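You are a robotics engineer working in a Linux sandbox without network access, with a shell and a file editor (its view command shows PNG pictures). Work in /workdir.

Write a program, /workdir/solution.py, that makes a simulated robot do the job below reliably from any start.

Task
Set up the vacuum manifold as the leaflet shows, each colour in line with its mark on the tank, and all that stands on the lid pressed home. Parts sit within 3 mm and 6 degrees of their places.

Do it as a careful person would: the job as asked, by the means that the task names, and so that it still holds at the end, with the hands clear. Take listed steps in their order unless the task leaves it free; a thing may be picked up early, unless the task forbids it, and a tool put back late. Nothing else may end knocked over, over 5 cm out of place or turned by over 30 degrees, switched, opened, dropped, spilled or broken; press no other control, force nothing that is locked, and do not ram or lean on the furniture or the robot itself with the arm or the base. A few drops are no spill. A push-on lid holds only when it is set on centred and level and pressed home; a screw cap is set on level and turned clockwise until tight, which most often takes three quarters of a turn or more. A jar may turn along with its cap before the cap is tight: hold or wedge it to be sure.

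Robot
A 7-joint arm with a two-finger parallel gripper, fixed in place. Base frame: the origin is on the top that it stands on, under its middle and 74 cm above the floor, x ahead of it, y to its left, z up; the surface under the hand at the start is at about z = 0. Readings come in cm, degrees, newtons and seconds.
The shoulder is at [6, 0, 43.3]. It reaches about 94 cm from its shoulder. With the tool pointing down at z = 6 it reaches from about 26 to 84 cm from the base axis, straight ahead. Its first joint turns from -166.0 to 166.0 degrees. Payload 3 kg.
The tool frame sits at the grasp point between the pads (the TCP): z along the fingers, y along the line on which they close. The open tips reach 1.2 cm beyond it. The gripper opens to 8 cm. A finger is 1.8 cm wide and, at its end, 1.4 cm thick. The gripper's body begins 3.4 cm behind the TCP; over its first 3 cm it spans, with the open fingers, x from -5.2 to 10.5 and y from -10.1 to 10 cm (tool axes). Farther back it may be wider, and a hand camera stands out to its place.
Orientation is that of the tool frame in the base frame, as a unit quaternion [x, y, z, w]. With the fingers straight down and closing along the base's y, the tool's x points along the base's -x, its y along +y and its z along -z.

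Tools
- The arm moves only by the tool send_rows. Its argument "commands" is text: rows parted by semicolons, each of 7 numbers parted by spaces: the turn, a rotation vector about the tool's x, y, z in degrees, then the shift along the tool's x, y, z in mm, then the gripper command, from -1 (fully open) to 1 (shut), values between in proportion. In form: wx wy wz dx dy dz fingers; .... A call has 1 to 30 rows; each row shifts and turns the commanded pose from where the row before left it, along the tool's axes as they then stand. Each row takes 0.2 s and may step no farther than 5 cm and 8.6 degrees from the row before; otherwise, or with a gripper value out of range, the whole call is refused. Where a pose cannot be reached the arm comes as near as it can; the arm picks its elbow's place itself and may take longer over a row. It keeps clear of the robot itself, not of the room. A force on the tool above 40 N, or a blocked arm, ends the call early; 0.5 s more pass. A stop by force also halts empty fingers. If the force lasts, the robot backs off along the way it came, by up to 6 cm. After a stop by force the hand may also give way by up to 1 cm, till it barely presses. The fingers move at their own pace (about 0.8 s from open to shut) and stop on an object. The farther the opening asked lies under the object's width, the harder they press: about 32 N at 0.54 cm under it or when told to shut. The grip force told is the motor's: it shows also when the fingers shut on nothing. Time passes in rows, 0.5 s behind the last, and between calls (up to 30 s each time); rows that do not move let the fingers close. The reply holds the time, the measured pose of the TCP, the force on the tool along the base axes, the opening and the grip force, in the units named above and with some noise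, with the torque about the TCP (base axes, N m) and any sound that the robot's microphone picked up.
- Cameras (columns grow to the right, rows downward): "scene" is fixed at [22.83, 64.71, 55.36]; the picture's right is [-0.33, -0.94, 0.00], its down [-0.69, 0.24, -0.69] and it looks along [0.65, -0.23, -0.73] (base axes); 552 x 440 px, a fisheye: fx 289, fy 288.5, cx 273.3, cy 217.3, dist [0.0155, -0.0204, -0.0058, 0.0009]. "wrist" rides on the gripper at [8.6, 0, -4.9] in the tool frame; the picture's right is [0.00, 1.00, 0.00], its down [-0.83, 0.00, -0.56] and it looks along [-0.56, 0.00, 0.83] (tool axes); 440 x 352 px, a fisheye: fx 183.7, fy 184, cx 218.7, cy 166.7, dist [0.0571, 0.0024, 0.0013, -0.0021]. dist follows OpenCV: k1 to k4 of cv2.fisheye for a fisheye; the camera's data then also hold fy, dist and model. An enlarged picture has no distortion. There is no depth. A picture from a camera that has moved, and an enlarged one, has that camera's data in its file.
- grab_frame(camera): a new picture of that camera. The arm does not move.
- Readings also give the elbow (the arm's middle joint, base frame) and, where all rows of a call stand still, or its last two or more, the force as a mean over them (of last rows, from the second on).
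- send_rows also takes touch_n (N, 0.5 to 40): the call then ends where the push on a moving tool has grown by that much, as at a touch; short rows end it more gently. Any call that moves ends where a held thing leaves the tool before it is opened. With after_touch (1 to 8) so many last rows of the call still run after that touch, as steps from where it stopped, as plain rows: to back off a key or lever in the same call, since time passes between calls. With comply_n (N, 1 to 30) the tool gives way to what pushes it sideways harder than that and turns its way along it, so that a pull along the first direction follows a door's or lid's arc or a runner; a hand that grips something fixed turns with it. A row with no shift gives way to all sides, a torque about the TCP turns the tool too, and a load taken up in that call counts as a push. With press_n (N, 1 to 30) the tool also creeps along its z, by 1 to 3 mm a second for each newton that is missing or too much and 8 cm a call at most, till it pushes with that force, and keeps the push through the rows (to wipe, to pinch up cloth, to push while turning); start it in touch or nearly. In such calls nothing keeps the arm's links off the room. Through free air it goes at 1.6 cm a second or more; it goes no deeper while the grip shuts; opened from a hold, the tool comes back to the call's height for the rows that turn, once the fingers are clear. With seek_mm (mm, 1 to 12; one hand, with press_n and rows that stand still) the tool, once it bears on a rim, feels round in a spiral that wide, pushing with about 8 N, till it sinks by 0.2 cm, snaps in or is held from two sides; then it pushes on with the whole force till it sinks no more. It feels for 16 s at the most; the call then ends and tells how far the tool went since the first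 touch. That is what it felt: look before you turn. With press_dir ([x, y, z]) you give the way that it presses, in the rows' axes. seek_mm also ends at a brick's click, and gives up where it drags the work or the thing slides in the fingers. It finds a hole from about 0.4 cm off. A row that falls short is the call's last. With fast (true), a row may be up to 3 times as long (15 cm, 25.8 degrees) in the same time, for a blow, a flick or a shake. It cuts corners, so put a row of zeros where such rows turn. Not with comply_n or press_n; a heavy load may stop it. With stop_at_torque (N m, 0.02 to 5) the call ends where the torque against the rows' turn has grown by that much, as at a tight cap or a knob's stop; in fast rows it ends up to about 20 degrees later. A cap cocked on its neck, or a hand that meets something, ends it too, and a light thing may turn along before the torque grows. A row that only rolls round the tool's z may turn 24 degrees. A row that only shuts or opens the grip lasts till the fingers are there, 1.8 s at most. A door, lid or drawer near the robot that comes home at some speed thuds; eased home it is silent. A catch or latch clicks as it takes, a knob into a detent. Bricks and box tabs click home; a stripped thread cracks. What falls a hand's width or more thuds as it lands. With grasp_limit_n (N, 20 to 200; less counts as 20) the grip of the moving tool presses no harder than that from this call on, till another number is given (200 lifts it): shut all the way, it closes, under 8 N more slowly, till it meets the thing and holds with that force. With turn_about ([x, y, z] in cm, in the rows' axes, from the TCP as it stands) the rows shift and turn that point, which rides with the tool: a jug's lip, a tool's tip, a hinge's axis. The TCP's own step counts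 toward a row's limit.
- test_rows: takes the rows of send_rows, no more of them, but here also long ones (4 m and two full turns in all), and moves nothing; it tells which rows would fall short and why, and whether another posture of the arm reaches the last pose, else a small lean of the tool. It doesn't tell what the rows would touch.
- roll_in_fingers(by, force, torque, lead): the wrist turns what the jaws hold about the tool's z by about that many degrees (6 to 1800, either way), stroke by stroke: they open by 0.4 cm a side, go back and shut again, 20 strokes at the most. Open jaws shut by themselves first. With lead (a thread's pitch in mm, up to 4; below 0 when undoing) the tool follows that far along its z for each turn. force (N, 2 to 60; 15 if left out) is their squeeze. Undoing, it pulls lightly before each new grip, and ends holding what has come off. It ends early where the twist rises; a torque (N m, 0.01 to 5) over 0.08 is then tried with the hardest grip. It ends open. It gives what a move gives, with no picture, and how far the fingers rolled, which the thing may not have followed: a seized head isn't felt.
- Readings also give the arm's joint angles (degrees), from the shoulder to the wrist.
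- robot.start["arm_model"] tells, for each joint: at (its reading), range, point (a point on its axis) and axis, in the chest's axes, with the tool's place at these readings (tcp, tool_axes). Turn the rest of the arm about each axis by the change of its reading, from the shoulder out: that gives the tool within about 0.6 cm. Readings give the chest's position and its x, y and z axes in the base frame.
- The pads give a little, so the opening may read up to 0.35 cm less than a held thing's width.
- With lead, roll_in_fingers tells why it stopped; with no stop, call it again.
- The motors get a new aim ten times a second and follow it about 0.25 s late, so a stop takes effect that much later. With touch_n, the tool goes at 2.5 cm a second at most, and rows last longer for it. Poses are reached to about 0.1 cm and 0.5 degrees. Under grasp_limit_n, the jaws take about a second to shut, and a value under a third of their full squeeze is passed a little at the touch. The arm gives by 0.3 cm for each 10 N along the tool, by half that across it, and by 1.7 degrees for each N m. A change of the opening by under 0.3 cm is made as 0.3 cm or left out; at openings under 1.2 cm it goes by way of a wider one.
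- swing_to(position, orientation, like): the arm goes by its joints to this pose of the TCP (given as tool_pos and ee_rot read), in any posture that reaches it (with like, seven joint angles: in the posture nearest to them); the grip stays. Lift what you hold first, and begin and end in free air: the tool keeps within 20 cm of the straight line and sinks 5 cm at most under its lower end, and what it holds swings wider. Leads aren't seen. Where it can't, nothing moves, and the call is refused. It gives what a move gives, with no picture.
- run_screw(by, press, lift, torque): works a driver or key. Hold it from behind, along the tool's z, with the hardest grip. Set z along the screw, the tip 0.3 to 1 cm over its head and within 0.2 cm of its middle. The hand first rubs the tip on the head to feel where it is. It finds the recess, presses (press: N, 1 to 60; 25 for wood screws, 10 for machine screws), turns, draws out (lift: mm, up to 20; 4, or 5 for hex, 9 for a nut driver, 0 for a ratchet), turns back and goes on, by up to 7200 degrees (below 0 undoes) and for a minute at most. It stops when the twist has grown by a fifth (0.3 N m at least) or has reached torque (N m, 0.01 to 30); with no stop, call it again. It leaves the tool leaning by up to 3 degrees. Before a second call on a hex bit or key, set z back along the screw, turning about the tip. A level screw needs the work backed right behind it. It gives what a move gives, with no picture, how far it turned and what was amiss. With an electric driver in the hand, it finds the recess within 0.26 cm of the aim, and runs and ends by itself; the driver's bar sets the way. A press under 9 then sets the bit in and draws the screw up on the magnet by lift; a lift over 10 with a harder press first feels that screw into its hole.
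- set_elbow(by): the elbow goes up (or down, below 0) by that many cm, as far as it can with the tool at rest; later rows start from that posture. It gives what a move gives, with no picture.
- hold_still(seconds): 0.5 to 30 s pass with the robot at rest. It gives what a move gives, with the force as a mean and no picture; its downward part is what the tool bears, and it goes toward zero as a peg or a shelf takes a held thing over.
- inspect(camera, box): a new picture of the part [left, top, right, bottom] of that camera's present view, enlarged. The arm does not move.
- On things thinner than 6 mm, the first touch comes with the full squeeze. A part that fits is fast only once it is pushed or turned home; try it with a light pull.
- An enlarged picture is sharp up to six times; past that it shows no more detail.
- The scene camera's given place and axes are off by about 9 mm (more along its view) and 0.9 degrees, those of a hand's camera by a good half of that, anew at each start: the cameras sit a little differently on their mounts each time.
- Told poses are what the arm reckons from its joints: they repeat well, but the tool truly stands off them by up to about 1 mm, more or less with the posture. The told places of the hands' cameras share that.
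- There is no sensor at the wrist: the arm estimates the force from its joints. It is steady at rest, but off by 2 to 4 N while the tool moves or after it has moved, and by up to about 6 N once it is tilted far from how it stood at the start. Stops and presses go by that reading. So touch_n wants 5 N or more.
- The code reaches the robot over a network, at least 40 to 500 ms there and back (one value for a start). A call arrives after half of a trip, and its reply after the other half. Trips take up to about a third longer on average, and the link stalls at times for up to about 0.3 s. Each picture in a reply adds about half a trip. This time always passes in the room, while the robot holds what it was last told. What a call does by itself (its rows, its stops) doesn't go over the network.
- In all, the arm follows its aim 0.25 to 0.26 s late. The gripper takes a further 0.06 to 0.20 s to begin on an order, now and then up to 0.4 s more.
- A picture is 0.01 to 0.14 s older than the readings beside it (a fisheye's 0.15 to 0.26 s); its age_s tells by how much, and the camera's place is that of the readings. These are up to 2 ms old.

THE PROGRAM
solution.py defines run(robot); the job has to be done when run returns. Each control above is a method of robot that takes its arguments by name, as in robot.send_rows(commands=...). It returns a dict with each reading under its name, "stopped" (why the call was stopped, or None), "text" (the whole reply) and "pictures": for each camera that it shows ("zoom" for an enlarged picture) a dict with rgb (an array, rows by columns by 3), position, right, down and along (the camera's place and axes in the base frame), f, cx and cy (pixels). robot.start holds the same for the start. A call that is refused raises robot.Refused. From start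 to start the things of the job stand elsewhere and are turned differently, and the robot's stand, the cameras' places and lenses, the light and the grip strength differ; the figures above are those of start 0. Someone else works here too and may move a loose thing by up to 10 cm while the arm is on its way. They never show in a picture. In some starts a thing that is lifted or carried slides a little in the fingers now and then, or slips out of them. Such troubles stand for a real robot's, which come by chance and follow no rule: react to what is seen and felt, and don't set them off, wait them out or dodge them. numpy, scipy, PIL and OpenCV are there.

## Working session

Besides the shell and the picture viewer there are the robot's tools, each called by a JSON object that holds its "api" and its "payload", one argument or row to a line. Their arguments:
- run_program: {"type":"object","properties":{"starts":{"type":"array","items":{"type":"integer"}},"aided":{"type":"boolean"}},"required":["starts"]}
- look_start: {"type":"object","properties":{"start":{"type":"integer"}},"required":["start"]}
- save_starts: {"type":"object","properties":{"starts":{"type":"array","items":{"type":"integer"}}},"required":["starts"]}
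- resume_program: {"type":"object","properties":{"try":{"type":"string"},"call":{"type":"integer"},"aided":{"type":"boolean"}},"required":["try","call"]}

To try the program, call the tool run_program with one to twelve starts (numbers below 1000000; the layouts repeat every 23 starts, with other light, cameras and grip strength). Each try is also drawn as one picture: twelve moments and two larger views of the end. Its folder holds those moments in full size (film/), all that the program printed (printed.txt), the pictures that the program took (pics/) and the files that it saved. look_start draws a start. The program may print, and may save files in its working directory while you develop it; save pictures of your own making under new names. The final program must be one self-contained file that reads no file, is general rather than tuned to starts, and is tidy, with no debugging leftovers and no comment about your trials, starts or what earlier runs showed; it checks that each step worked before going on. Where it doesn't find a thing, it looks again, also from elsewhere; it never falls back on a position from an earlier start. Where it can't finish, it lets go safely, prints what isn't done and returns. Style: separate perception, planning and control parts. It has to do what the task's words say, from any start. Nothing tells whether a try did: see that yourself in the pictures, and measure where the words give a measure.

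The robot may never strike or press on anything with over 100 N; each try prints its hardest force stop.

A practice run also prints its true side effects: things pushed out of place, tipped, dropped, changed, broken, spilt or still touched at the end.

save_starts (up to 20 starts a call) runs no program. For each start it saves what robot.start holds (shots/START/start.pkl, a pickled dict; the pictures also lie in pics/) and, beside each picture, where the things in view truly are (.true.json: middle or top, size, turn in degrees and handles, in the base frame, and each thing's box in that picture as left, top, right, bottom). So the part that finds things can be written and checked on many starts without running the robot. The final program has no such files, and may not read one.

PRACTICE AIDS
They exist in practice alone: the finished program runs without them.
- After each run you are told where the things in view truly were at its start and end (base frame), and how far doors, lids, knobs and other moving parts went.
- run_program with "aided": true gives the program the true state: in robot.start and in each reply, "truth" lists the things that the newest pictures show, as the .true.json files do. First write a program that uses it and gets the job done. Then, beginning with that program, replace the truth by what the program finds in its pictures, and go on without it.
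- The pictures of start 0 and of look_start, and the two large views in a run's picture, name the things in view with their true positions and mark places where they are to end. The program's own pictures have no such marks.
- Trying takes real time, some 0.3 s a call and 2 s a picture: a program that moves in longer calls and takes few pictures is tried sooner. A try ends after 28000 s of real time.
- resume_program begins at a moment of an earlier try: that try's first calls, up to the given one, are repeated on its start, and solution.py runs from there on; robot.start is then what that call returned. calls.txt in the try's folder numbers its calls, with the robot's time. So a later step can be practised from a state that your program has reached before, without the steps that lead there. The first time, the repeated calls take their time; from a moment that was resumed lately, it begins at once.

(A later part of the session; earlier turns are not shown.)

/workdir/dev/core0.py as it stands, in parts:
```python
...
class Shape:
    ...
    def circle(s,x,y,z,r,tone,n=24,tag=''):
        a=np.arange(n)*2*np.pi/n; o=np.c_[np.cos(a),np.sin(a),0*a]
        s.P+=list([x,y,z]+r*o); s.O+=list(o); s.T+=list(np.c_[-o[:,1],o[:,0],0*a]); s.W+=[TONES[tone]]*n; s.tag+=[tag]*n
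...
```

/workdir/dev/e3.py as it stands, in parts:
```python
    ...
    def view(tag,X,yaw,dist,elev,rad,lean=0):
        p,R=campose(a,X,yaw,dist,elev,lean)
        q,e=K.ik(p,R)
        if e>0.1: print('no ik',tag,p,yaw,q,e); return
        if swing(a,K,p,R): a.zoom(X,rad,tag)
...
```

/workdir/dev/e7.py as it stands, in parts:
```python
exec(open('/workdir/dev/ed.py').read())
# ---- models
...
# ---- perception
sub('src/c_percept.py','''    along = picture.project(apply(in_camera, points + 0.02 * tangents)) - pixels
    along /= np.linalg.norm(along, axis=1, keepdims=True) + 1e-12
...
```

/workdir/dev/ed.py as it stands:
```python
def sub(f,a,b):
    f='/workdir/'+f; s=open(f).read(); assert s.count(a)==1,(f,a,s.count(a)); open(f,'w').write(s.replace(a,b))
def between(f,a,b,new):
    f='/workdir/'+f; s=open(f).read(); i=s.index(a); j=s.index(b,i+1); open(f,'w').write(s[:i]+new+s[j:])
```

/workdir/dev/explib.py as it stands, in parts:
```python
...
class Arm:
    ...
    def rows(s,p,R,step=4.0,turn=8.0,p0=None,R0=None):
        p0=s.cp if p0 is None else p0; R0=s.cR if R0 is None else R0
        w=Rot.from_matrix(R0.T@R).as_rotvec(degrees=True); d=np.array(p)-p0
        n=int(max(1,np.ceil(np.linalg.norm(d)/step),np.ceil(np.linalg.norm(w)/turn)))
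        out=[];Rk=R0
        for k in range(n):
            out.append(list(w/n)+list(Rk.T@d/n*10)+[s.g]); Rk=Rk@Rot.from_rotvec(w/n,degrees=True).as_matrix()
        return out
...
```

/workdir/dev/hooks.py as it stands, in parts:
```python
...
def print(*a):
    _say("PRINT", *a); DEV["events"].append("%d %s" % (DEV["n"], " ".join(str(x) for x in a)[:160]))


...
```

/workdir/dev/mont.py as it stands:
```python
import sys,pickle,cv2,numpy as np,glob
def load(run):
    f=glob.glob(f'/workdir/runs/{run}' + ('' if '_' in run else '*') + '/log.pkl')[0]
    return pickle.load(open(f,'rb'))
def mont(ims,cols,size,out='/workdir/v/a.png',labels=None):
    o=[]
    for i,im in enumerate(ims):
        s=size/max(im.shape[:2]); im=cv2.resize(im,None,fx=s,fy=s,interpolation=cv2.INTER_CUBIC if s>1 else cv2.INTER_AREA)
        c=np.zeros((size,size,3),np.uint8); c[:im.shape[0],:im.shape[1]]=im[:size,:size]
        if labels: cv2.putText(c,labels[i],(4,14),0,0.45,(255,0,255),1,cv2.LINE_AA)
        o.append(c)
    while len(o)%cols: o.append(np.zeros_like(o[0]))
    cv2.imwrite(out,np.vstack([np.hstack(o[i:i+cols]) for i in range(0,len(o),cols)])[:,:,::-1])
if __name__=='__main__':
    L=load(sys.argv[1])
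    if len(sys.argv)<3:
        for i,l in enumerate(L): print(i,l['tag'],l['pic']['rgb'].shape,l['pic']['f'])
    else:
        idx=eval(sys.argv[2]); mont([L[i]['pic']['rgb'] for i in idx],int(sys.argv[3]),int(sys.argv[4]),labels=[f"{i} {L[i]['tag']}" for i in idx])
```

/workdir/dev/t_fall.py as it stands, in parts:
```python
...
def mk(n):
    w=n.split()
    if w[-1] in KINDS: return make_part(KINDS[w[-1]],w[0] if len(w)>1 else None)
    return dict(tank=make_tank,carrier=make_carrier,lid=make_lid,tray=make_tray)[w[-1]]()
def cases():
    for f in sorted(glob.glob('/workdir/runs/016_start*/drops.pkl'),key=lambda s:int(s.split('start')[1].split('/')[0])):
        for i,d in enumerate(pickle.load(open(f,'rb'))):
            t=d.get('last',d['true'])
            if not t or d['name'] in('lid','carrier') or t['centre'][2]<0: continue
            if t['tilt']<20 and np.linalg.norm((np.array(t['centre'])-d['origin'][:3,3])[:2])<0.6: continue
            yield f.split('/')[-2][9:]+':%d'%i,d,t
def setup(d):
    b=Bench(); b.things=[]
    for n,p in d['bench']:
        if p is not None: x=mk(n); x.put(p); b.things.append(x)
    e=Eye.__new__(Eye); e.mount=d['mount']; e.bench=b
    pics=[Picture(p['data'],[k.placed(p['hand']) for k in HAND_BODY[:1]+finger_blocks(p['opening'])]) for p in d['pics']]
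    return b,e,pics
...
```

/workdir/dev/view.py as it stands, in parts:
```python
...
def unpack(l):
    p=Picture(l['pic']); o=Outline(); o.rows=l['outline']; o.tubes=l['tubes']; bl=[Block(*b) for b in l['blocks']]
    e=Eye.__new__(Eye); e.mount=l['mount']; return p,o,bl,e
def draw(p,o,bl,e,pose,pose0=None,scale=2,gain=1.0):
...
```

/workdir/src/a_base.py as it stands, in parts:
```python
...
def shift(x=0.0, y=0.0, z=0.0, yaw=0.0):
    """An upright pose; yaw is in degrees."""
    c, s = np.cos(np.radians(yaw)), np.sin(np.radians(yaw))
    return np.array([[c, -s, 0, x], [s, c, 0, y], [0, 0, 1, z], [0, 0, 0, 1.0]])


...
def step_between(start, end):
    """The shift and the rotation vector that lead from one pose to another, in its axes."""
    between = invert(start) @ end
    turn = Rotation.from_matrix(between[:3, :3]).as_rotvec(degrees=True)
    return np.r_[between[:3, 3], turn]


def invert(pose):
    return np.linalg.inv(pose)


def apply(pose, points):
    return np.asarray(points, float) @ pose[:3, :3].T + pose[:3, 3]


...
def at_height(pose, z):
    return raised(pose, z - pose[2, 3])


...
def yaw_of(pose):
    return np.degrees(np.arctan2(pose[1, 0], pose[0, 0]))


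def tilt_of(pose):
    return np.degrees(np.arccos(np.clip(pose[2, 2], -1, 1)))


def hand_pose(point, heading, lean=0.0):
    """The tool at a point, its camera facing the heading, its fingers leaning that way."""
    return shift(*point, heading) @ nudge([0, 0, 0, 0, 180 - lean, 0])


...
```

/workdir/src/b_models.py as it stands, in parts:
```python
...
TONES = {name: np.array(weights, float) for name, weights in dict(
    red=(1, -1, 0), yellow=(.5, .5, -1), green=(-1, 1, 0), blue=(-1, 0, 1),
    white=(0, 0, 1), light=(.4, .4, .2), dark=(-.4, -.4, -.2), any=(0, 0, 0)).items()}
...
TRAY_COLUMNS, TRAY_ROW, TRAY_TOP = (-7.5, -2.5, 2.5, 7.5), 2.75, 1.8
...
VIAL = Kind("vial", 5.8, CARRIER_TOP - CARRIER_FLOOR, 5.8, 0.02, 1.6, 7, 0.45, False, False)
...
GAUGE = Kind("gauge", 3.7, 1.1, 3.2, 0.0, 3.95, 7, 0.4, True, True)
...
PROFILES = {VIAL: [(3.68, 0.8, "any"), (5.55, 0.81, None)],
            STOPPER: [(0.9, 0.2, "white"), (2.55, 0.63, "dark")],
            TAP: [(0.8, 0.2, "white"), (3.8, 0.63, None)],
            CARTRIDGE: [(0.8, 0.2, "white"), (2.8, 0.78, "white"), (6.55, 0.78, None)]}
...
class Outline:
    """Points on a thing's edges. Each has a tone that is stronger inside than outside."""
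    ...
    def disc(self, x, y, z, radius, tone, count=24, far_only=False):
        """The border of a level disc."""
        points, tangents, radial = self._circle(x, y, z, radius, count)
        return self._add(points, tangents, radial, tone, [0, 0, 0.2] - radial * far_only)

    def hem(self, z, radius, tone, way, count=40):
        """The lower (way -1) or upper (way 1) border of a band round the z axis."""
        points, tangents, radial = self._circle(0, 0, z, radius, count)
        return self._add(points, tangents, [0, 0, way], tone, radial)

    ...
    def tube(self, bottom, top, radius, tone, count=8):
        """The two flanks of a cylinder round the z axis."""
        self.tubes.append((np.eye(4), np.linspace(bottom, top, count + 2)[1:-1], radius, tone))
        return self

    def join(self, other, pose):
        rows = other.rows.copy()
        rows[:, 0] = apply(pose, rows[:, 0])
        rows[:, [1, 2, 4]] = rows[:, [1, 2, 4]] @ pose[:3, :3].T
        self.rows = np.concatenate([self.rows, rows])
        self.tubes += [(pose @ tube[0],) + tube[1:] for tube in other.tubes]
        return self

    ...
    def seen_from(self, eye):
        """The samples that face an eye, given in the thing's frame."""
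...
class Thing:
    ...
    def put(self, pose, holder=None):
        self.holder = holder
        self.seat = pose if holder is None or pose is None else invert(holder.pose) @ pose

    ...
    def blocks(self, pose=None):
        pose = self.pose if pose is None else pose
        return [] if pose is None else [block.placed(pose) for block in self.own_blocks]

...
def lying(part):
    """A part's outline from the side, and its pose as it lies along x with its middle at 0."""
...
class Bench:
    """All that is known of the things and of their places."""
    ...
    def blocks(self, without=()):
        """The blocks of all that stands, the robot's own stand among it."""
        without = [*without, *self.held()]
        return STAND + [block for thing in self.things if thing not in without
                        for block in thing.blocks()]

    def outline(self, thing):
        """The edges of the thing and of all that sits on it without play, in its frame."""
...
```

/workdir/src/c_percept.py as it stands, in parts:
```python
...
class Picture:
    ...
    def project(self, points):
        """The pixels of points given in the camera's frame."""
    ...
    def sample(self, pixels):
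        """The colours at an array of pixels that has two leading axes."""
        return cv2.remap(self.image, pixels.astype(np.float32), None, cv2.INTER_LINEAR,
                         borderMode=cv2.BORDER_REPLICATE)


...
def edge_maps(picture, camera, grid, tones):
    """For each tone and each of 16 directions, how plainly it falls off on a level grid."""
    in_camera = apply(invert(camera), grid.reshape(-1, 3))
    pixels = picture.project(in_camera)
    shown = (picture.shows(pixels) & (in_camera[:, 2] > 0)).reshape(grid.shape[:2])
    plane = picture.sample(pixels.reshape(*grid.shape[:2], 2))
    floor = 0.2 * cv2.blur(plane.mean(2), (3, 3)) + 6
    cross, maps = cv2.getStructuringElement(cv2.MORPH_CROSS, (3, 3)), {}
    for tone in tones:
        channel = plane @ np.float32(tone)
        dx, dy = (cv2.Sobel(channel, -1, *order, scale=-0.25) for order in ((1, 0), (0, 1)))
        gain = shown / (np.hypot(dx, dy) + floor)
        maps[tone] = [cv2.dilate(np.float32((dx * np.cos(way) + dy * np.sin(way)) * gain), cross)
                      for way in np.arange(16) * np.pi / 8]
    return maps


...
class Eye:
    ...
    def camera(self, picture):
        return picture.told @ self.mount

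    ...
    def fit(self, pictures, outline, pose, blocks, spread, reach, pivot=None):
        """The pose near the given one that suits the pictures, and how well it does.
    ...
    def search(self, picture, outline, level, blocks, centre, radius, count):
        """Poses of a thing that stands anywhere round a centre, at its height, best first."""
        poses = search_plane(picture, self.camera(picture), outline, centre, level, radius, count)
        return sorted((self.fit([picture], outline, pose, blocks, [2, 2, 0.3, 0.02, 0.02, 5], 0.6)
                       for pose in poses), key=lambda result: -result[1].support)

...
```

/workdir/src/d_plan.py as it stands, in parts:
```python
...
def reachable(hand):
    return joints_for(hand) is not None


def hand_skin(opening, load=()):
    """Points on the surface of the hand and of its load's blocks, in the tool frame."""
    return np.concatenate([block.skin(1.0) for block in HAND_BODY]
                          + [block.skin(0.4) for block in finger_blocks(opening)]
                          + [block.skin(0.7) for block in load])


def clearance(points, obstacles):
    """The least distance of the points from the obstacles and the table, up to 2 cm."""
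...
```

```bash
cd /workdir; export OMP_NUM_THREADS=1 OPENBLAS_NUM_THREADS=1; cat > dev/e8.py <<'EOF'
exec(open('/workdir/dev/ed.py').read())
sub('src/c_percept.py','''        channel = plane @ np.float32(tone)
''','''        channel = plane @ np.float32(tone if any(tone) else TONES["light"])
''')
sub('src/c_percept.py','''        maps[tone] = [cv2.dilate(np.float32((dx * np.cos(way) + dy * np.sin(way)) * gain), cross)
                      for way in np.arange(16) * np.pi / 8]
''','''        falls = [(dx * np.cos(way) + dy * np.sin(way)) * gain for way in np.arange(16) * np.pi / 8]
        maps[tone] = [cv2.dilate(np.float32(fall if any(tone) else abs(fall)), cross)
                      for fall in falls]
''')
EOF
python3 dev/e8.py; cat > dev/t_fall2.py <<'EOF'
import sys; B=sys.argv[1:]
exec(open('/workdir/dev/t_fall.py').read().split("if __name__=='__main__':")[0])
ims=[];lab=[]
for tag,d,t in cases():
    if B and tag not in B: continue
    b,e,pics=setup(d); th=mk(d['name']); c=np.array(t['centre']); t0=time.time(); res=[]
    post=[]
    if th.kind in PROFILES:
        o,L=lying(th); post.append(('L',Outline().join(o,L),th.kind.width/2,L))
    if th.kind in (VIAL,GAUGE): post.append(('S',th.outline,th.outline.rows[:,0,2].mean(),np.eye(4)))
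    for p,(dx,dy) in zip(pics[1:6],((0,0),(-13,-13),(13,-13),(-13,13),(13,13))):
        for k,o,lev,L in post:
          for base in (0,TRAY_TOP):
            for pose,f in e.search(p,o,lev,b.blocks(),np.r_[d['at'][:2,3]+[dx,dy],base],11,3):
                res.append((f.support*f.count,k,np.linalg.norm(pose[:2,3]-c[:2]),pose,o,L,p))
    res.sort(key=lambda r:-r[0]); out=''
    for s,k,x,pose,o,L,p in res[:6]:
        out+=' %s%2.0f%s'%(k,s,'*' if x<1.6 else ' ')
    for s,k,x,pose,o,L,p in res[:12]:
        if x<1.6:
            q,f=e.fit(pics[6:] if len(pics)>7 else [p,pics[6]],o,pose,b.blocks(),[1,1,1,0.01,8,8],0.7)
            mid=apply(q@L,[0,-0,th.kind.height/2])
            out+=' | %s %.2f/%d %s %.0f'%(k,f.support,f.count,np.round(mid-c,1),tilt_of(q@L)-t['tilt'])
            ims.append(draw(pics[-1],o,b.blocks(),e,q)); lab.append(tag)
            break
    print('%-5s %-16s tilt %3d z %.1f'%(tag,d['name'],t['tilt'],c[2]),out,'%.0fs'%(time.time()-t0))
mont(ims,6,266,labels=lab)
EOF
python3 dev/t_fall2.py
```

```text
0:4   red tap          tilt  95 z 1.1  L59* L57* L35* L18* L 9  L 9  | L 0.82/128 [ 0.1  0.  -0.4] -1 2s
0:6   yellow cartridge tilt  90 z 2.6  L36* L28* L18  L18  L17  L17  | L 0.48/161 [ 0.1 -0.  -0. ] 0 1s
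0:7   blue cartridge   tilt 101 z 1.5  L72* L47* L24  L22  L18  L16  | L 0.52/167 [ 0. -0. -0.] -10 1s
2:1   red vial         tilt  90 z 2.6  L51* L38  S37  L34  L25  L21  | L 0.72/145 [ 0.   0.  -0.1] -7 2s
2:3   stopper          tilt  90 z 2.5  L49* L17  L15  L 9  L 8  L 5  | L 0.73/95 [ 0.  -0.1 -0.1] 0 1s
2:4   red tap          tilt  90 z 0.7  L60* L59* L59* L57* L35* L15  | L 0.75/111 [ 0.2 -0.2 -0.1] 0 1s
2:6   red cartridge    tilt  89 z 2.6  L79* L21* L13* L11  L 9  L 9  | L 0.53/148 [-0.   0.   0.1] -2 2s
2:7   blue cartridge   tilt  88 z 0.9  L26  L20  L17  L15  L14  L12  1s
6:2   gauge            tilt   0 z 1.9  S59* S59* S 9  S 9  S 8  S 8  | S 0.85/116 [0.  0.1 0. ] 0 2s
6:3   stopper          tilt   0 z 3.1  L18  L13  L13  L11  L10  L 9  1s
6:5   yellow tap       tilt 105 z 1.0  L60* L60* L52* L52* L35* L33* | L 0.19/36 [-0.4 -0.4  1.2] -9 1s
6:7   red cartridge    tilt  88 z 0.9  L50* L46* L40* L35* L22  L16  | L 0.43/148 [-0.1  0.3 -0.2] -5 1s
11:0  green vial       tilt   0 z 2.9  L20  L18  S17  L17  L16  L15  2s
11:1  red vial         tilt  72 z 2.9  L37* S37  S37  S37  L25  S25  | L 0.51/122 [-0.  -0.1  0.1] 9 2s
11:3  stopper          tilt  90 z 0.7  L33* L31* L22* L20  L17  L16  | L 0.65/86 [0.1 0.  0.2] 5 1s
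11:5  blue cartridge   tilt  90 z 2.6  L36* L29  L24  L16* L16  L14  | L 0.45/157 [-0.  -0.   0.2] -2 2s
11:6  red cartridge    tilt  90 z 2.6  L64* L64* L45* L42* L25  L21* | L 0.45/156 [0.  0.1 0.3] -0 1s
15:0  blue vial        tilt  83 z 1.1  L26  L25  L22  L22  L18  L17  2s
15:4  green tap        tilt  90 z 2.5  L50* L10* L10  L 7  L 6  L 5  | L 0.73/107 [ 0.   0.3 -0.1] -0 1s
15:5  blue tap         tilt  90 z 0.7  L48  L41* L41* L41* L41* L19* | L 0.67/106 [ 0.2  0.1 -0.1] -0 1s
15:7  yellow cartridge tilt 111 z 2.0  L56* L53* L35  L25  L16  L16  | L 0.63/120 [-0.2  0.   0. ] -1 2s
16:0  red vial         tilt   0 z 4.7  S40  L18  L15  L15* L13  S12  | L 0.32/58 [ 1.1 -1.  -2.3] 87 3s
16:1  yellow vial      tilt   0 z 4.7  S40* S40* L24  L23  L21  S21  | S 0.00/0 [ 0.4 -1.2 -1.8] 9 3s
16:2  gauge            tilt   0 z 1.9  S59* S59* S59* S11  S10  S 8  | S 0.92/125 [ 0.  -0.1  0.1] 1 1s
16:3  stopper          tilt  90 z 0.7  L28* L18* L15  L14  L13  L13  | L 0.73/78 [-0.1 -0.3  0.3] 0 1s
16:4  green tap        tilt  77 z 1.4  L38* L31* L22* L22* L 7* L 6  | L 0.63/66 [-0.2 -0.5  0.7] 14 1s
16:6  red cartridge    tilt  89 z 2.6  L42* L40* L35  L33  L 7  L 6  | L 0.47/146 [ 0.1 -0.2  0.5] -0 2s
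16:7  green cartridge  tilt  89 z 0.8  L58* L56* L26  L17  L16  L15  | L 0.53/162 [ 0.  -0.1  0.4] -5 2s
18:0  red vial         tilt  90 z 2.6  L69* S38  L33  L25  L25  L23  | L 0.63/138 [ 0.  0. -0.] -0 3s
18:4  red tap          tilt  90 z 0.7  L64* L64* L39* L27  L16  L14* | L 0.77/121 [0.2 0.2 0.2] -1 1s
18:5  yellow tap       tilt  90 z 0.7  L61* L61* L60  L60  L60  L59* | L 0.80/119 [-0.2  0.2  0.2] -2 1s
18:6  green cartridge  tilt  89 z 0.9  L74* L73* L26  L15  L 9  L 7  | L 0.35/80 [-0.1 -0.1 -0.5] -10 1s
18:7  yellow cartridge tilt  89 z 0.8  L79* L71* L23  L22  L17  L17  | L 0.56/83 [-0.  -0.1  0.1] -11 2s
22:0  yellow vial      tilt   0 z 7.2  S37  S27  L23  S23  L21  L16  2s
```

View /workdir/v/a.png

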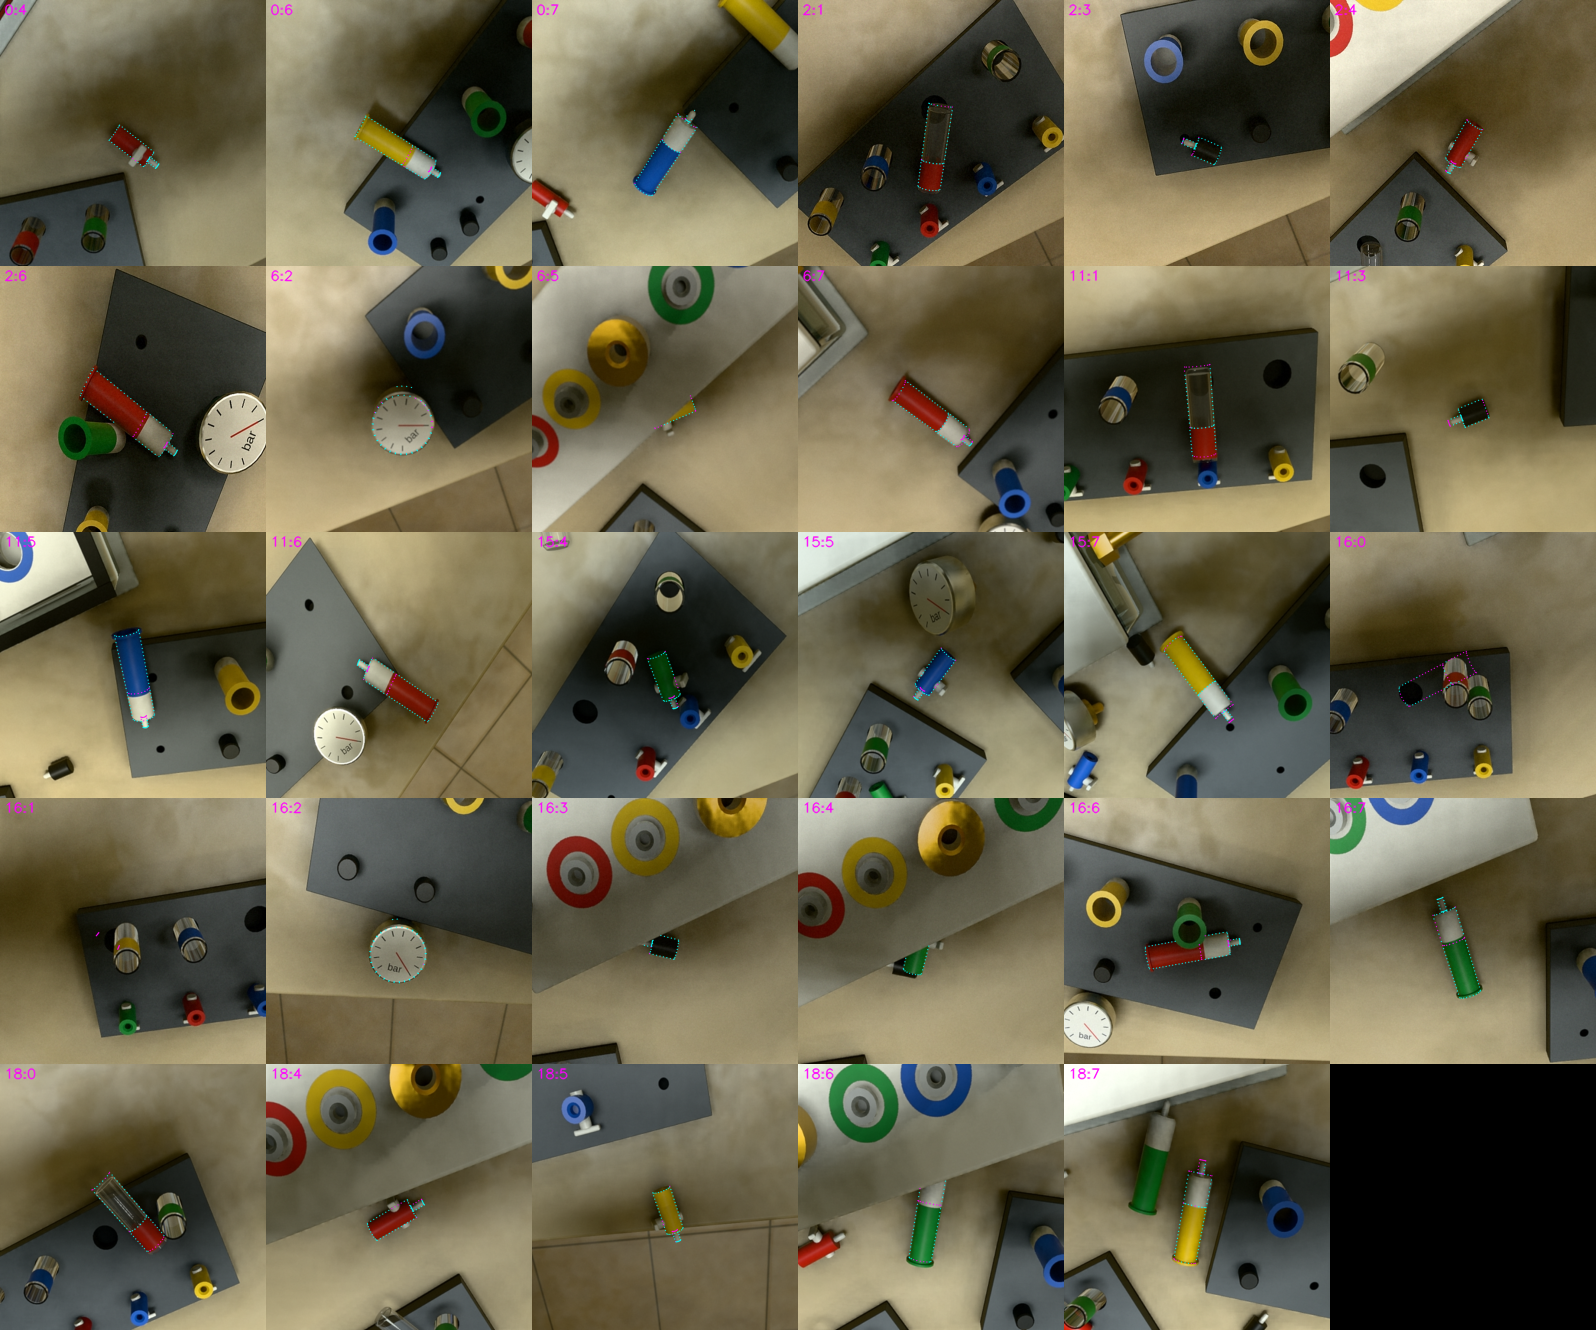

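```bash
cd /workdir; export OMP_NUM_THREADS=1 OPENBLAS_NUM_THREADS=1; cat > dev/t_fall3.py <<'EOF'
import sys; B=sys.argv[1:]
exec(open('/workdir/dev/t_fall.py').read().split("if __name__=='__main__':")[0])
R=[]
for tag,d,t in cases():
    if t['tilt']<45: continue
    b,e,pics=setup(d); th=mk(d['name']); c=np.array(t['centre']); res=[]
    o,L=lying(th); o=Outline().join(o,L)
    p=pics[6]
    for base in (0,TRAY_TOP):
        res+=[(f.support*f.count,pose) for pose,f in e.search(p,o,th.kind.width/2,b.blocks(),np.r_[c[:2],base],1.5,1)]
    pose=max(res,key=lambda r:r[0])[1]
    pose=shift(*c[:2],c[2]-th.kind.width/2,yaw_of(pose))
    R.append(dict(tag=tag,name=d['name'],pose=pose,bench=d['bench'],origin=d['origin'],tilt=t['tilt']))
pickle.dump(R,open('/workdir/v/lying.pkl','wb'))
EOF
python3 dev/t_fall3.py; cat > dev/t_fall4.py <<'EOF'
import sys; B=sys.argv[1:]
exec(open('/workdir/dev/t_fall.py').read().split("if __name__=='__main__':")[0])
for r in pickle.load(open('/workdir/v/lying.pkl','rb')):
    b=Bench(); b.things=[]
    for n,p in r['bench']:
        if p is not None: x=mk(n); x.put(p); b.things.append(x)
    th=mk(r['name']); k=th.kind; obst=b.blocks(); out=''
    for lean in (-50,-40,-20,0,15,30):
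        best=-1
        for ax in (k.height/2-0.5, k.height/2-1.5, 0):
          for head in ((0,180) if lean==0 else (0,) if lean>0 else (180,) if lean<-30 else (0,180)):
            h=1.2*np.cos(np.radians(lean))+.9*abs(np.sin(np.radians(lean)))+.15
            hand=r['pose']@hand_pose([ax,0,h],head,lean)
            if reachable(hand): best=max(best,clearance(apply(hand,hand_skin(k.width+1.0)),obst))
        out+=' %3d:%s'%(lean,'ok' if best>.1 else '..' if best>-1 else 'rr')
    hand=r['pose']@hand_pose([0,0,1.35],90,0)
    out+='  lengthwise %.2f'%clearance(apply(hand,hand_skin(k.height+1.0)),obst)
    tank=[p for n,p in r['bench'] if n=='tank'][0]; q=invert(tank)@r['pose']
    print('%-5s %-16s'%(r['tag'],r['name']),out,'  at',q[:3,3].round(1),'%.0f'%yaw_of(q),r['tilt'])
EOF
python3 dev/t_fall4.py
```

```text
0:4   red tap           -50:.. -40:.. -20:..   0:..  15:rr  30:rr  lengthwise 0.00   at [ -7.8 -15.4   0.5] 96 95
0:6   yellow cartridge  -50:.. -40:.. -20:ok   0:ok  15:ok  30:..  lengthwise 0.00   at [ 10.6 -18.2   1.8] 97 90
0:7   blue cartridge    -50:rr -40:rr -20:ok   0:ok  15:ok  30:rr  lengthwise 0.00   at [  1.1 -19.    0.7] -169 101
2:1   red vial          -50:.. -40:ok -20:ok   0:..  15:..  30:..  lengthwise 0.00   at [-17.4 -14.3   1.8] -128 90
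2:3   stopper           -50:.. -40:.. -20:..   0:..  15:..  30:..  lengthwise 0.28   at [ 10.5 -16.6   1.9] -48 90
2:4   red tap           -50:.. -40:.. -20:..   0:..  15:..  30:..  lengthwise 0.00   at [ -6.1 -10.4   0.1] 26 90
2:6   red cartridge     -50:.. -40:.. -20:..   0:..  15:..  30:..  lengthwise 0.00   at [ 21.9 -14.1   1.8] 57 89
2:7   blue cartridge    -50:ok -40:ok -20:ok   0:ok  15:ok  30:ok  lengthwise 0.27   at [  3.3 -21.4   0.1] 127 88
6:5   yellow tap        -50:.. -40:.. -20:..   0:..  15:..  30:..  lengthwise 0.00   at [-2.2 -5.6  0.4] -23 105
6:7   red cartridge     -50:.. -40:.. -20:..   0:ok  15:ok  30:..  lengthwise 0.00   at [ 12.6 -11.6   0.1] 105 88
11:1  red vial          -50:.. -40:.. -20:ok   0:ok  15:ok  30:..  lengthwise 0.00   at [-11.8 -16.7   2.1] -105 72
11:3  stopper           -50:.. -40:.. -20:ok   0:ok  15:ok  30:..  lengthwise 0.22   at [  1.  -14.7   0.1] 2 90
11:5  blue cartridge    -50:.. -40:.. -20:..   0:..  15:..  30:..  lengthwise 0.00   at [ 10.1 -10.    1.8] 78 90
11:6  red cartridge     -50:ok -40:ok -20:ok   0:ok  15:rr  30:rr  lengthwise 0.18   at [ 25.1 -22.5   1.8] -84 90
15:0  blue vial         -50:.. -40:.. -20:ok   0:..  15:rr  30:rr  lengthwise 0.00   at [-9.7 -7.1  0.3] 78 83
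15:4  green tap         -50:.. -40:.. -20:ok   0:ok  15:rr  30:rr  lengthwise 0.00   at [ -6.  -19.4   1.9] 91 90
15:5  blue tap          -50:.. -40:.. -20:..   0:..  15:..  30:..  lengthwise 0.00   at [  0.8 -12.4   0.1] 29 90
15:7  yellow cartridge  -50:.. -40:.. -20:ok   0:ok  15:rr  30:..  lengthwise 0.00   at [13.2 -9.3  1.2] 105 111
16:3  stopper           -50:.. -40:.. -20:..   0:..  15:..  30:..  lengthwise 0.00   at [-5.9 -6.8  0.1] -38 90
16:4  green tap         -50:.. -40:.. -20:..   0:..  15:..  30:..  lengthwise 0.00   at [-3.9 -6.1  0.8] -130 77
16:6  red cartridge     -50:rr -40:rr -20:..   0:..  15:rr  30:rr  lengthwise 0.00   at [ 24.1 -18.1   1.8] -169 89
16:7  green cartridge   -50:.. -40:.. -20:..   0:ok  15:..  30:..  lengthwise 0.00   at [ 5.9 -9.6  0. ] -92 89
18:0  red vial          -50:.. -40:.. -20:..   0:..  15:..  30:..  lengthwise 0.05   at [ -5.9 -15.3   1.8] -62 90
18:4  red tap           -50:rr -40:rr -20:..   0:..  15:..  30:..  lengthwise 0.00   at [-4.  -7.1  0.1] -170 90
18:5  yellow tap        -50:ok -40:ok -20:ok   0:ok  15:rr  30:rr  lengthwise 0.00   at [ -1.8 -28.9   0.1] 109 90
18:6  green cartridge   -50:.. -40:.. -20:..   0:..  15:..  30:..  lengthwise 0.00   at [ 3.8 -7.5  0.1] -118 89
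18:7  yellow cartridge  -50:.. -40:.. -20:..   0:..  15:..  30:..  lengthwise 0.00   at [  5.4 -11.4   0. ] -114 89
```

```bash
cd /workdir; grep -l "slipped\|left the" runs/0*/events.txt runs/0*/printed.txt runs/0*/log.txt 2>/dev/null; for f in $(grep -l "slipped" runs/0*/log.txt runs/0*/printed.txt 2>/dev/null); do echo == $f; grep -B4 -m1 "slipped" $f | cut -c1-230; done
```

```text
runs/014_start13/events.txt
runs/015_start13/events.txt
runs/016_start4/events.txt
runs/016_start9/events.txt
runs/014_start13/log.txt
runs/015_start13/log.txt
runs/016_start4/log.txt
runs/016_start9/log.txt
== runs/014_start13/log.txt
[421 624]    fit locate vial tray sup 0.83 n 195 [ 0.02  0.07  0.08 -0.    0.    0.02]
[424 632]       ~  ['heard: thud', 'stopped in row 10: the held thing left the tool'] [41.96, 45.12, 27.08] F [1.0, 0.6, 1.9] op 0.0
[424 632] EVENT heard: thud [31.8, 18.5, 20.0, 120.8, -9.0, 42.5, 25.1]
[424 632] EVENT stopped in row 10: the held thing left the tool [31.8, 18.5, 20.0, 120.8, -9.0, 42.5, 25.1]
[424 632] PRINT Not done: it slipped out of the fingers
== runs/015_start13/log.txt
[128 201] EVENT    TRUE held lid [-0.35  0.04  1.49] yaw -0.4 tilt 1/0.4
[128 201]    lower lid home [49.52 24.52 11.41]
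[129 202]       ~  ['stopped in row 3: the force on the tool passed its limit at 40 N (the readings are from after the stop)'] [49.53, 24.6, 13.38] F [2.7, 0.6, 2.3] op 0.0
[129 202] EVENT stopped in row 3: the force on the tool passed its limit at 40 N (the  [15.1, 29.5, 13.9, 127.1, -17.6, 36.7, -2.1]
[129 202] PRINT Not done: it slipped out of the fingers
== runs/016_start4/log.txt
[24 36] SWING [37.7, 9.5, 18.4, 109.0, -2.8, 82.2, 2.4] [51.7, 9.1, 3.7, 109.0, -0.7, 82.1, 0.7] [ 0.    0.   -0.04] None
[26 40]    fit locate carrier sup 0.91 n 191 [-0.02  0.    0.05 -0.   -0.    0.02]
[29 48]       ~  ['stopped in row 8: the held thing left the tool'] [70.12, 46.13, 20.94] F [-1.6, 0.4, -0.3] op 0.0
[29 48] EVENT stopped in row 8: the held thing left the tool [39.0, 59.0, -5.6, 60.5, 6.5, 57.0, -11.9]
[29 48] PRINT Not done: it slipped out of the fingers
== runs/016_start9/log.txt
[22 31] GRASP carrier [76.32 -4.62  6.2  16.27 -0.  ] ways 12 11
[24 37]    fit locate carrier sup 0.90 n 190 [ 0.01  0.12  0.06 -0.   -0.    0.01]
[27 44]       ~  ['stopped in row 7: the held thing left the tool'] [81.96, -6.29, 15.93] F [0.4, -0.2, -1.4] op 0.0
[27 44] EVENT stopped in row 7: the held thing left the tool [-2.9, 59.4, -2.7, 66.3, 2.7, 54.4, 15.0]
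[27 44] PRINT Not done: it slipped out of the fingers
```

```bash
cd /workdir; for d in runs/01[0-6]_start*; do echo -n "${d#runs/}:"; grep -h -o "slid [a-z ]*\|slipped\|TRUE held [a-z ]*\[[^]]*\]\|did not get hold of the [a-z]*\|has been moved\|touched something\|not where it was" $d/events.txt 2>/dev/null | tr '\n' ';' | cut -c1-200; echo; done | grep -v '^$'
```

```text
010_start0:
010_start1:
010_start10:
010_start11:
010_start12:
010_start2:
010_start3:
010_start4:
010_start5:
010_start6:
010_start7:
010_start9:
011_start9:
012_start9:
013_start9:
014_start13:TRUE held carrier [0.02 0.09 0.29];slid carrier ;TRUE held lid [-0.09  0.03  0.53];slid lid ;slipped;
014_start14:slid yellow vial ;
014_start5:not where it was;slid stopper ;TRUE held blue tap [0.03 0.01 0.01];
014_start8:not where it was;
015_start13:TRUE held lid [-0.35  0.04  1.49];slipped;
015_start14:
015_start15:not where it was;not where it was;not where it was;not where it was;not where it was;not where it was;
015_start16:
015_start17:
015_start18:not where it was;
015_start19:
015_start20:
015_start21:TRUE held carrier [-0.03 -0.06  0.47];slid carrier ;
015_start22:not where it was;
015_start5:
015_start8:
016_start0:
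016_start11:did not get hold of the lid;touched something;
016_start15:did not get hold of the carrier;not where it was;TRUE held carrier [0.11 0.05 0.53];slid carrier ;
016_start16:
016_start18:
016_start2:
016_start22:not where it was;
016_start4:slipped;
016_start6:touched something;not where it was;
016_start9:slipped;
```

```bash
cd /workdir; export OMP_NUM_THREADS=1 OPENBLAS_NUM_THREADS=1; cat > dev/t_fall5.py <<'EOF'
import sys; B=sys.argv[1:]
exec(open('/workdir/dev/t_fall.py').read().split("if __name__=='__main__':")[0])
ims=[];lab=[]
for tag,d,t in cases():
    if tag not in B: continue
    b,e,pics=setup(d); th=mk(d['name']); c=np.array(t['centre'])
    o,L=lying(th); o=Outline().join(o,L); p=pics[6]
    pose=e.search(p,o,th.kind.width/2,b.blocks(),np.r_[c[:2],c[2]-th.kind.width/2],1.5,1)[0][0]
    pose,f=e.fit([p],o,at_height(pose,c[2]-th.kind.width/2),b.blocks(),[1,1,.01,.01,.01,5],.3)
    # rectified on the axis plane, 60 px/cm
    xs=np.arange(-4,4,1/75);ys=np.arange(-1.6,1.6,1/75)
    g=np.stack(np.meshgrid(xs,ys,[th.kind.width/2]),-1).reshape(-1,3)
    im=p.sample(p.project(apply(invert(e.camera(p))@pose,g)).reshape(len(ys),len(xs),2))
    im=np.clip(im*1.4,0,255).astype(np.uint8).copy()
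    s=o.seen_from(apply(invert(pose),e.camera(p)[:3,3]))
    for q in s.points: cv2.circle(im,(int((q[0]+4)*75),int((q[1]+1.6)*75)),1,(255,0,255),-1)
    cv2.putText(im,'%s %.2f'%(tag,f.support),(4,14),0,.5,(255,255,255)); ims.append(im)
cv2.imwrite('/workdir/v/a.png',np.vstack([np.hstack(ims[i:i+2]) for i in range(0,len(ims),2)])[:,:,::-1])
EOF
python3 dev/t_fall5.py 0:6 2:1 2:3 2:4 2:7 11:3 18:0 18:5
```

```text
(no output)
```

View /workdir/v/a.png

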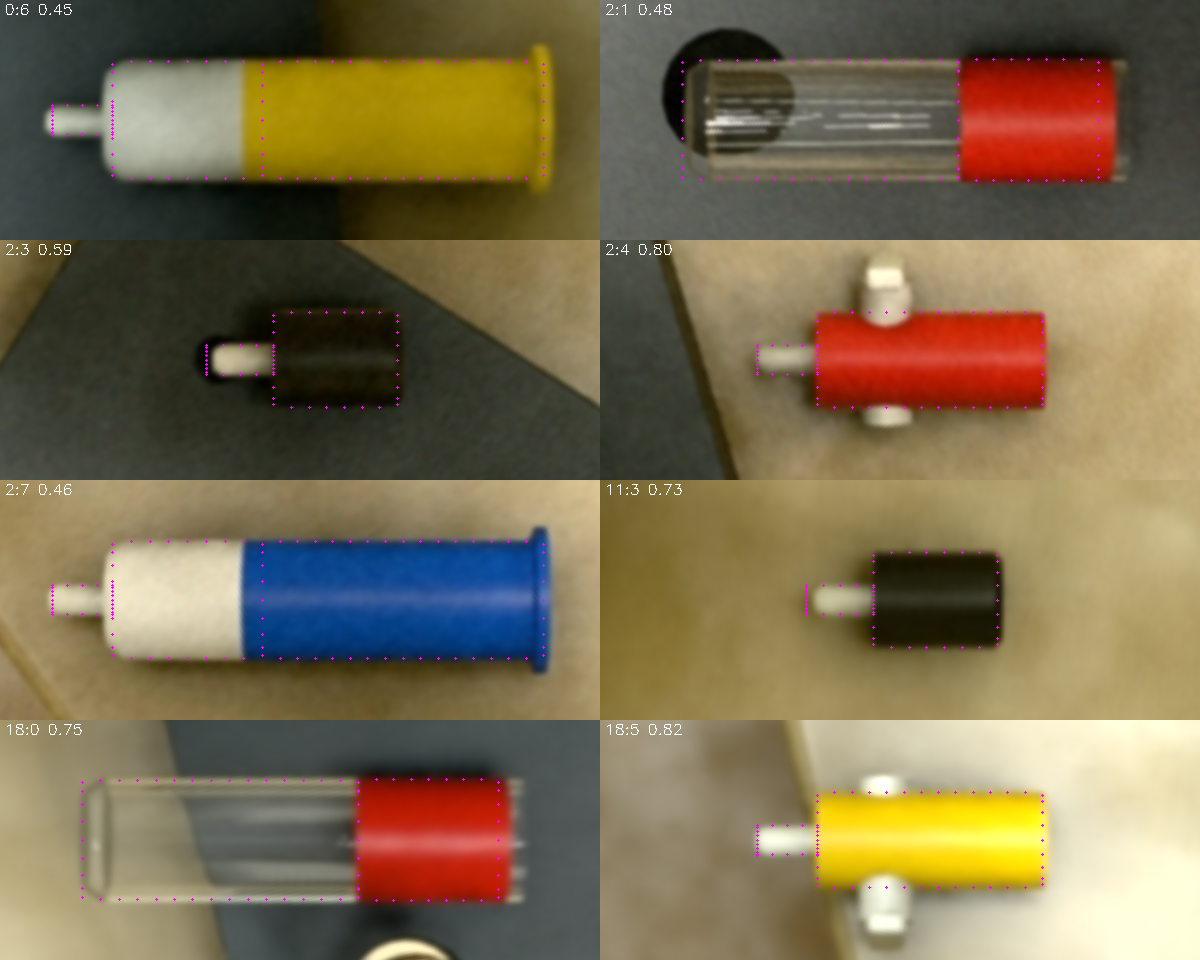

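```bash
cd /workdir; grep -H "not right" runs/01[456]_start*/events.txt | cut -c6-150; echo; grep -h "fit stands_right" runs/01[56]_start*/log.txt | awk '{k=$5; if ($6!="sup") k=$6; for(i=1;i<=NF;i++) if($i=="sup") print k,$(i+1),$(i+3)}' | sort | awk '{a[$1]=a[$1]" "$2"/"$3} END{for(k in a) print k, substr(a[k],1,200), split(a[k],x," ")}'
```

```text
014_start5/events.txt:83 not right yellow vial  0.31 n 23 [-0.07 -0.03 -0.05  0.27  1.49  0.  ]
014_start5/events.txt:86 not right yellow vial  0.00 n 0 [0. 0. 0. 0. 0. 0.]

gauge  0.80/29 0.92/32 0.92/32 0.92/32 0.92/32 0.92/32 0.92/32 7
lid  0.65/183 0.73/203 0.75/183 0.75/197 0.76/206 0.78/206 0.78/211 0.79/204 0.79/207 0.80/208 0.80/212 0.80/214 0.81/214 13
cartridge  0.63/61 0.69/63 0.71/61 0.72/65 0.75/66 0.75/66 0.75/67 0.76/65 0.76/67 0.77/63 0.78/67 0.78/67 0.79/67 0.79/68 0.80/67 0.80/67 0.82/68 0.82/68 0.82/69 0.82/70 0.83/71 0.83/71 0.84/71 0.84/71 24
stopper  0.85/44 0.89/45 0.89/45 0.89/45 0.89/45 0.89/45 0.89/45 0.92/45 0.92/45 0.93/44 0.93/44 0.93/45 0.93/45 0.93/45 14
carrier  0.73/185 0.73/185 0.76/190 0.78/190 0.81/188 0.81/191 0.84/191 0.84/192 0.85/174 0.86/181 0.88/192 0.88/193 0.88/193 0.88/194 0.89/184 0.89/186 0.89/193 0.89/193 18
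tap  0.55/31 0.56/32 0.58/40 0.64/34 0.68/33 0.68/34 0.68/34 0.68/34 0.68/43 0.70/43 0.71/45 0.72/45 0.73/46 0.75/48 0.76/47 0.76/47 0.76/47 0.76/48 0.78/47 0.79/47 0.79/48 0.79/48 0.79/48 0.79/48 0.79/51 27
vial  0.31/23 0.36/26 0.39/20 0.42/28 0.44/31 0.44/32 0.46/25 0.48/33 0.50/32 0.50/33 0.50/33 0.51/30 0.51/34 0.51/34 0.52/30 0.54/34 0.54/34 0.54/34 0.54/34 0.54/34 0.55/33 0.55/35 0.55/35 0.56/32 0.56/33 44
```

```bash
cd /workdir; export OMP_NUM_THREADS=1 OPENBLAS_NUM_THREADS=1; cat > dev/t_seat.py <<'EOF'
import sys; sys.argv=sys.argv[:1]
exec(open('/workdir/dev/view.py').read().split("if __name__")[0])
res={};ims=[];lab=[]
V=dict(old=lambda t:Outline().tube(3.8,5.5,.81,t).hem(3.68,.81,t,-1).hem(5.55,.81,t,1),
       new=lambda t:Outline().tube(3.6,5.6,.81,t).hem(3.6,.81,t,-1).hem(5.62,.81,t,1),
       low=lambda t:Outline().tube(3.6,5.6,.81,t).hem(3.6,.81,t,-1),
       rim=lambda t:Outline().tube(3.6,5.6,.81,t).hem(5.62,.81,t,1).disc(0,0,5.8,.8,TONES['any'],24,True),
       rim2=lambda t:Outline().tube(3.6,5.6,.81,t).hem(3.6,.81,t,-1).hem(5.62,.81,t,1).disc(0,0,5.8,.8,TONES['any'],24,True))
for f in sorted(glob.glob('/workdir/runs/01[456]_start*/log.pkl')):
    for l in pickle.load(open(f,'rb')):
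        if 'stands_right' in l['tag'] and 'vial' in l['tag']:
            p,o,bl,e=unpack(l); t=TONES[l['name'].split()[0]]
            for k,m in V.items():
                pose,fit=e.fit([p],m(t),l['pose0'],bl,l['spread'],l['reach']); d=step_between(l['pose0'],pose)
                res.setdefault(k,[]).append((fit.support,fit.count,d[2],np.hypot(*d[:2]),np.hypot(*d[3:5])))
                if k=='new': ims.append((fit.support,draw(p,m(t),bl,e,pose,l['pose0'],gain=1.5),f.split('/')[-2]))
for k,v in res.items(): print(k,len(v),'\n',np.percentile(v,[0,2,10,50,90,100],axis=0).T)
ims.sort(key=lambda x:x[0]); mont([i[1] for i in ims[:12]],4,300,labels=['%s %.2f'%(i[2],i[0]) for i in ims[:12]])
EOF
python3 dev/t_seat.py
```

```text
old 61 
 [[ 0.    0.25  0.46  0.56  0.63  0.8 ]
 [ 0.   20.4  29.   34.   37.   42.  ]
 [-0.25 -0.03  0.03  0.09  0.16  0.21]
 [ 0.    0.04  0.09  0.17  0.25  0.31]
 [ 0.    0.86  1.36  1.71  2.05  2.45]]
new 61 
 [[ 0.    0.29  0.45  0.53  0.62  0.78]
 [ 0.   21.   27.   33.   36.   41.  ]
 [-0.18  0.    0.06  0.13  0.19  0.22]
 [ 0.    0.01  0.02  0.07  0.13  0.2 ]
 [ 0.    0.14  0.32  0.57  0.78  0.89]]
low 61 
 [[ 0.    0.23  0.38  0.47  0.66  0.76]
 [ 0.   11.2  17.   19.   24.   27.  ]
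 [-0.3  -0.28 -0.09  0.11  0.17  0.22]
 [ 0.    0.01  0.03  0.07  0.13  0.17]
 [ 0.    0.04  0.11  0.35  0.79  1.28]]
rim 61 
 [[ 0.    0.48  0.57  0.62  0.78  0.81]
 [ 0.   29.2  31.   35.   41.   42.  ]
 [ 0.    0.08  0.11  0.16  0.19  0.22]
 [ 0.    0.01  0.02  0.07  0.11  0.18]
 [ 0.    0.15  0.4   0.73  1.25  1.77]]
rim2 61 
 [[ 0.    0.52  0.53  0.64  0.7   0.82]
 [ 0.   39.   42.   48.   51.   56.  ]
 [ 0.    0.11  0.13  0.17  0.19  0.23]
 [ 0.    0.01  0.03  0.07  0.13  0.29]
 [ 0.    0.23  0.34  0.56  0.73  0.82]]
```

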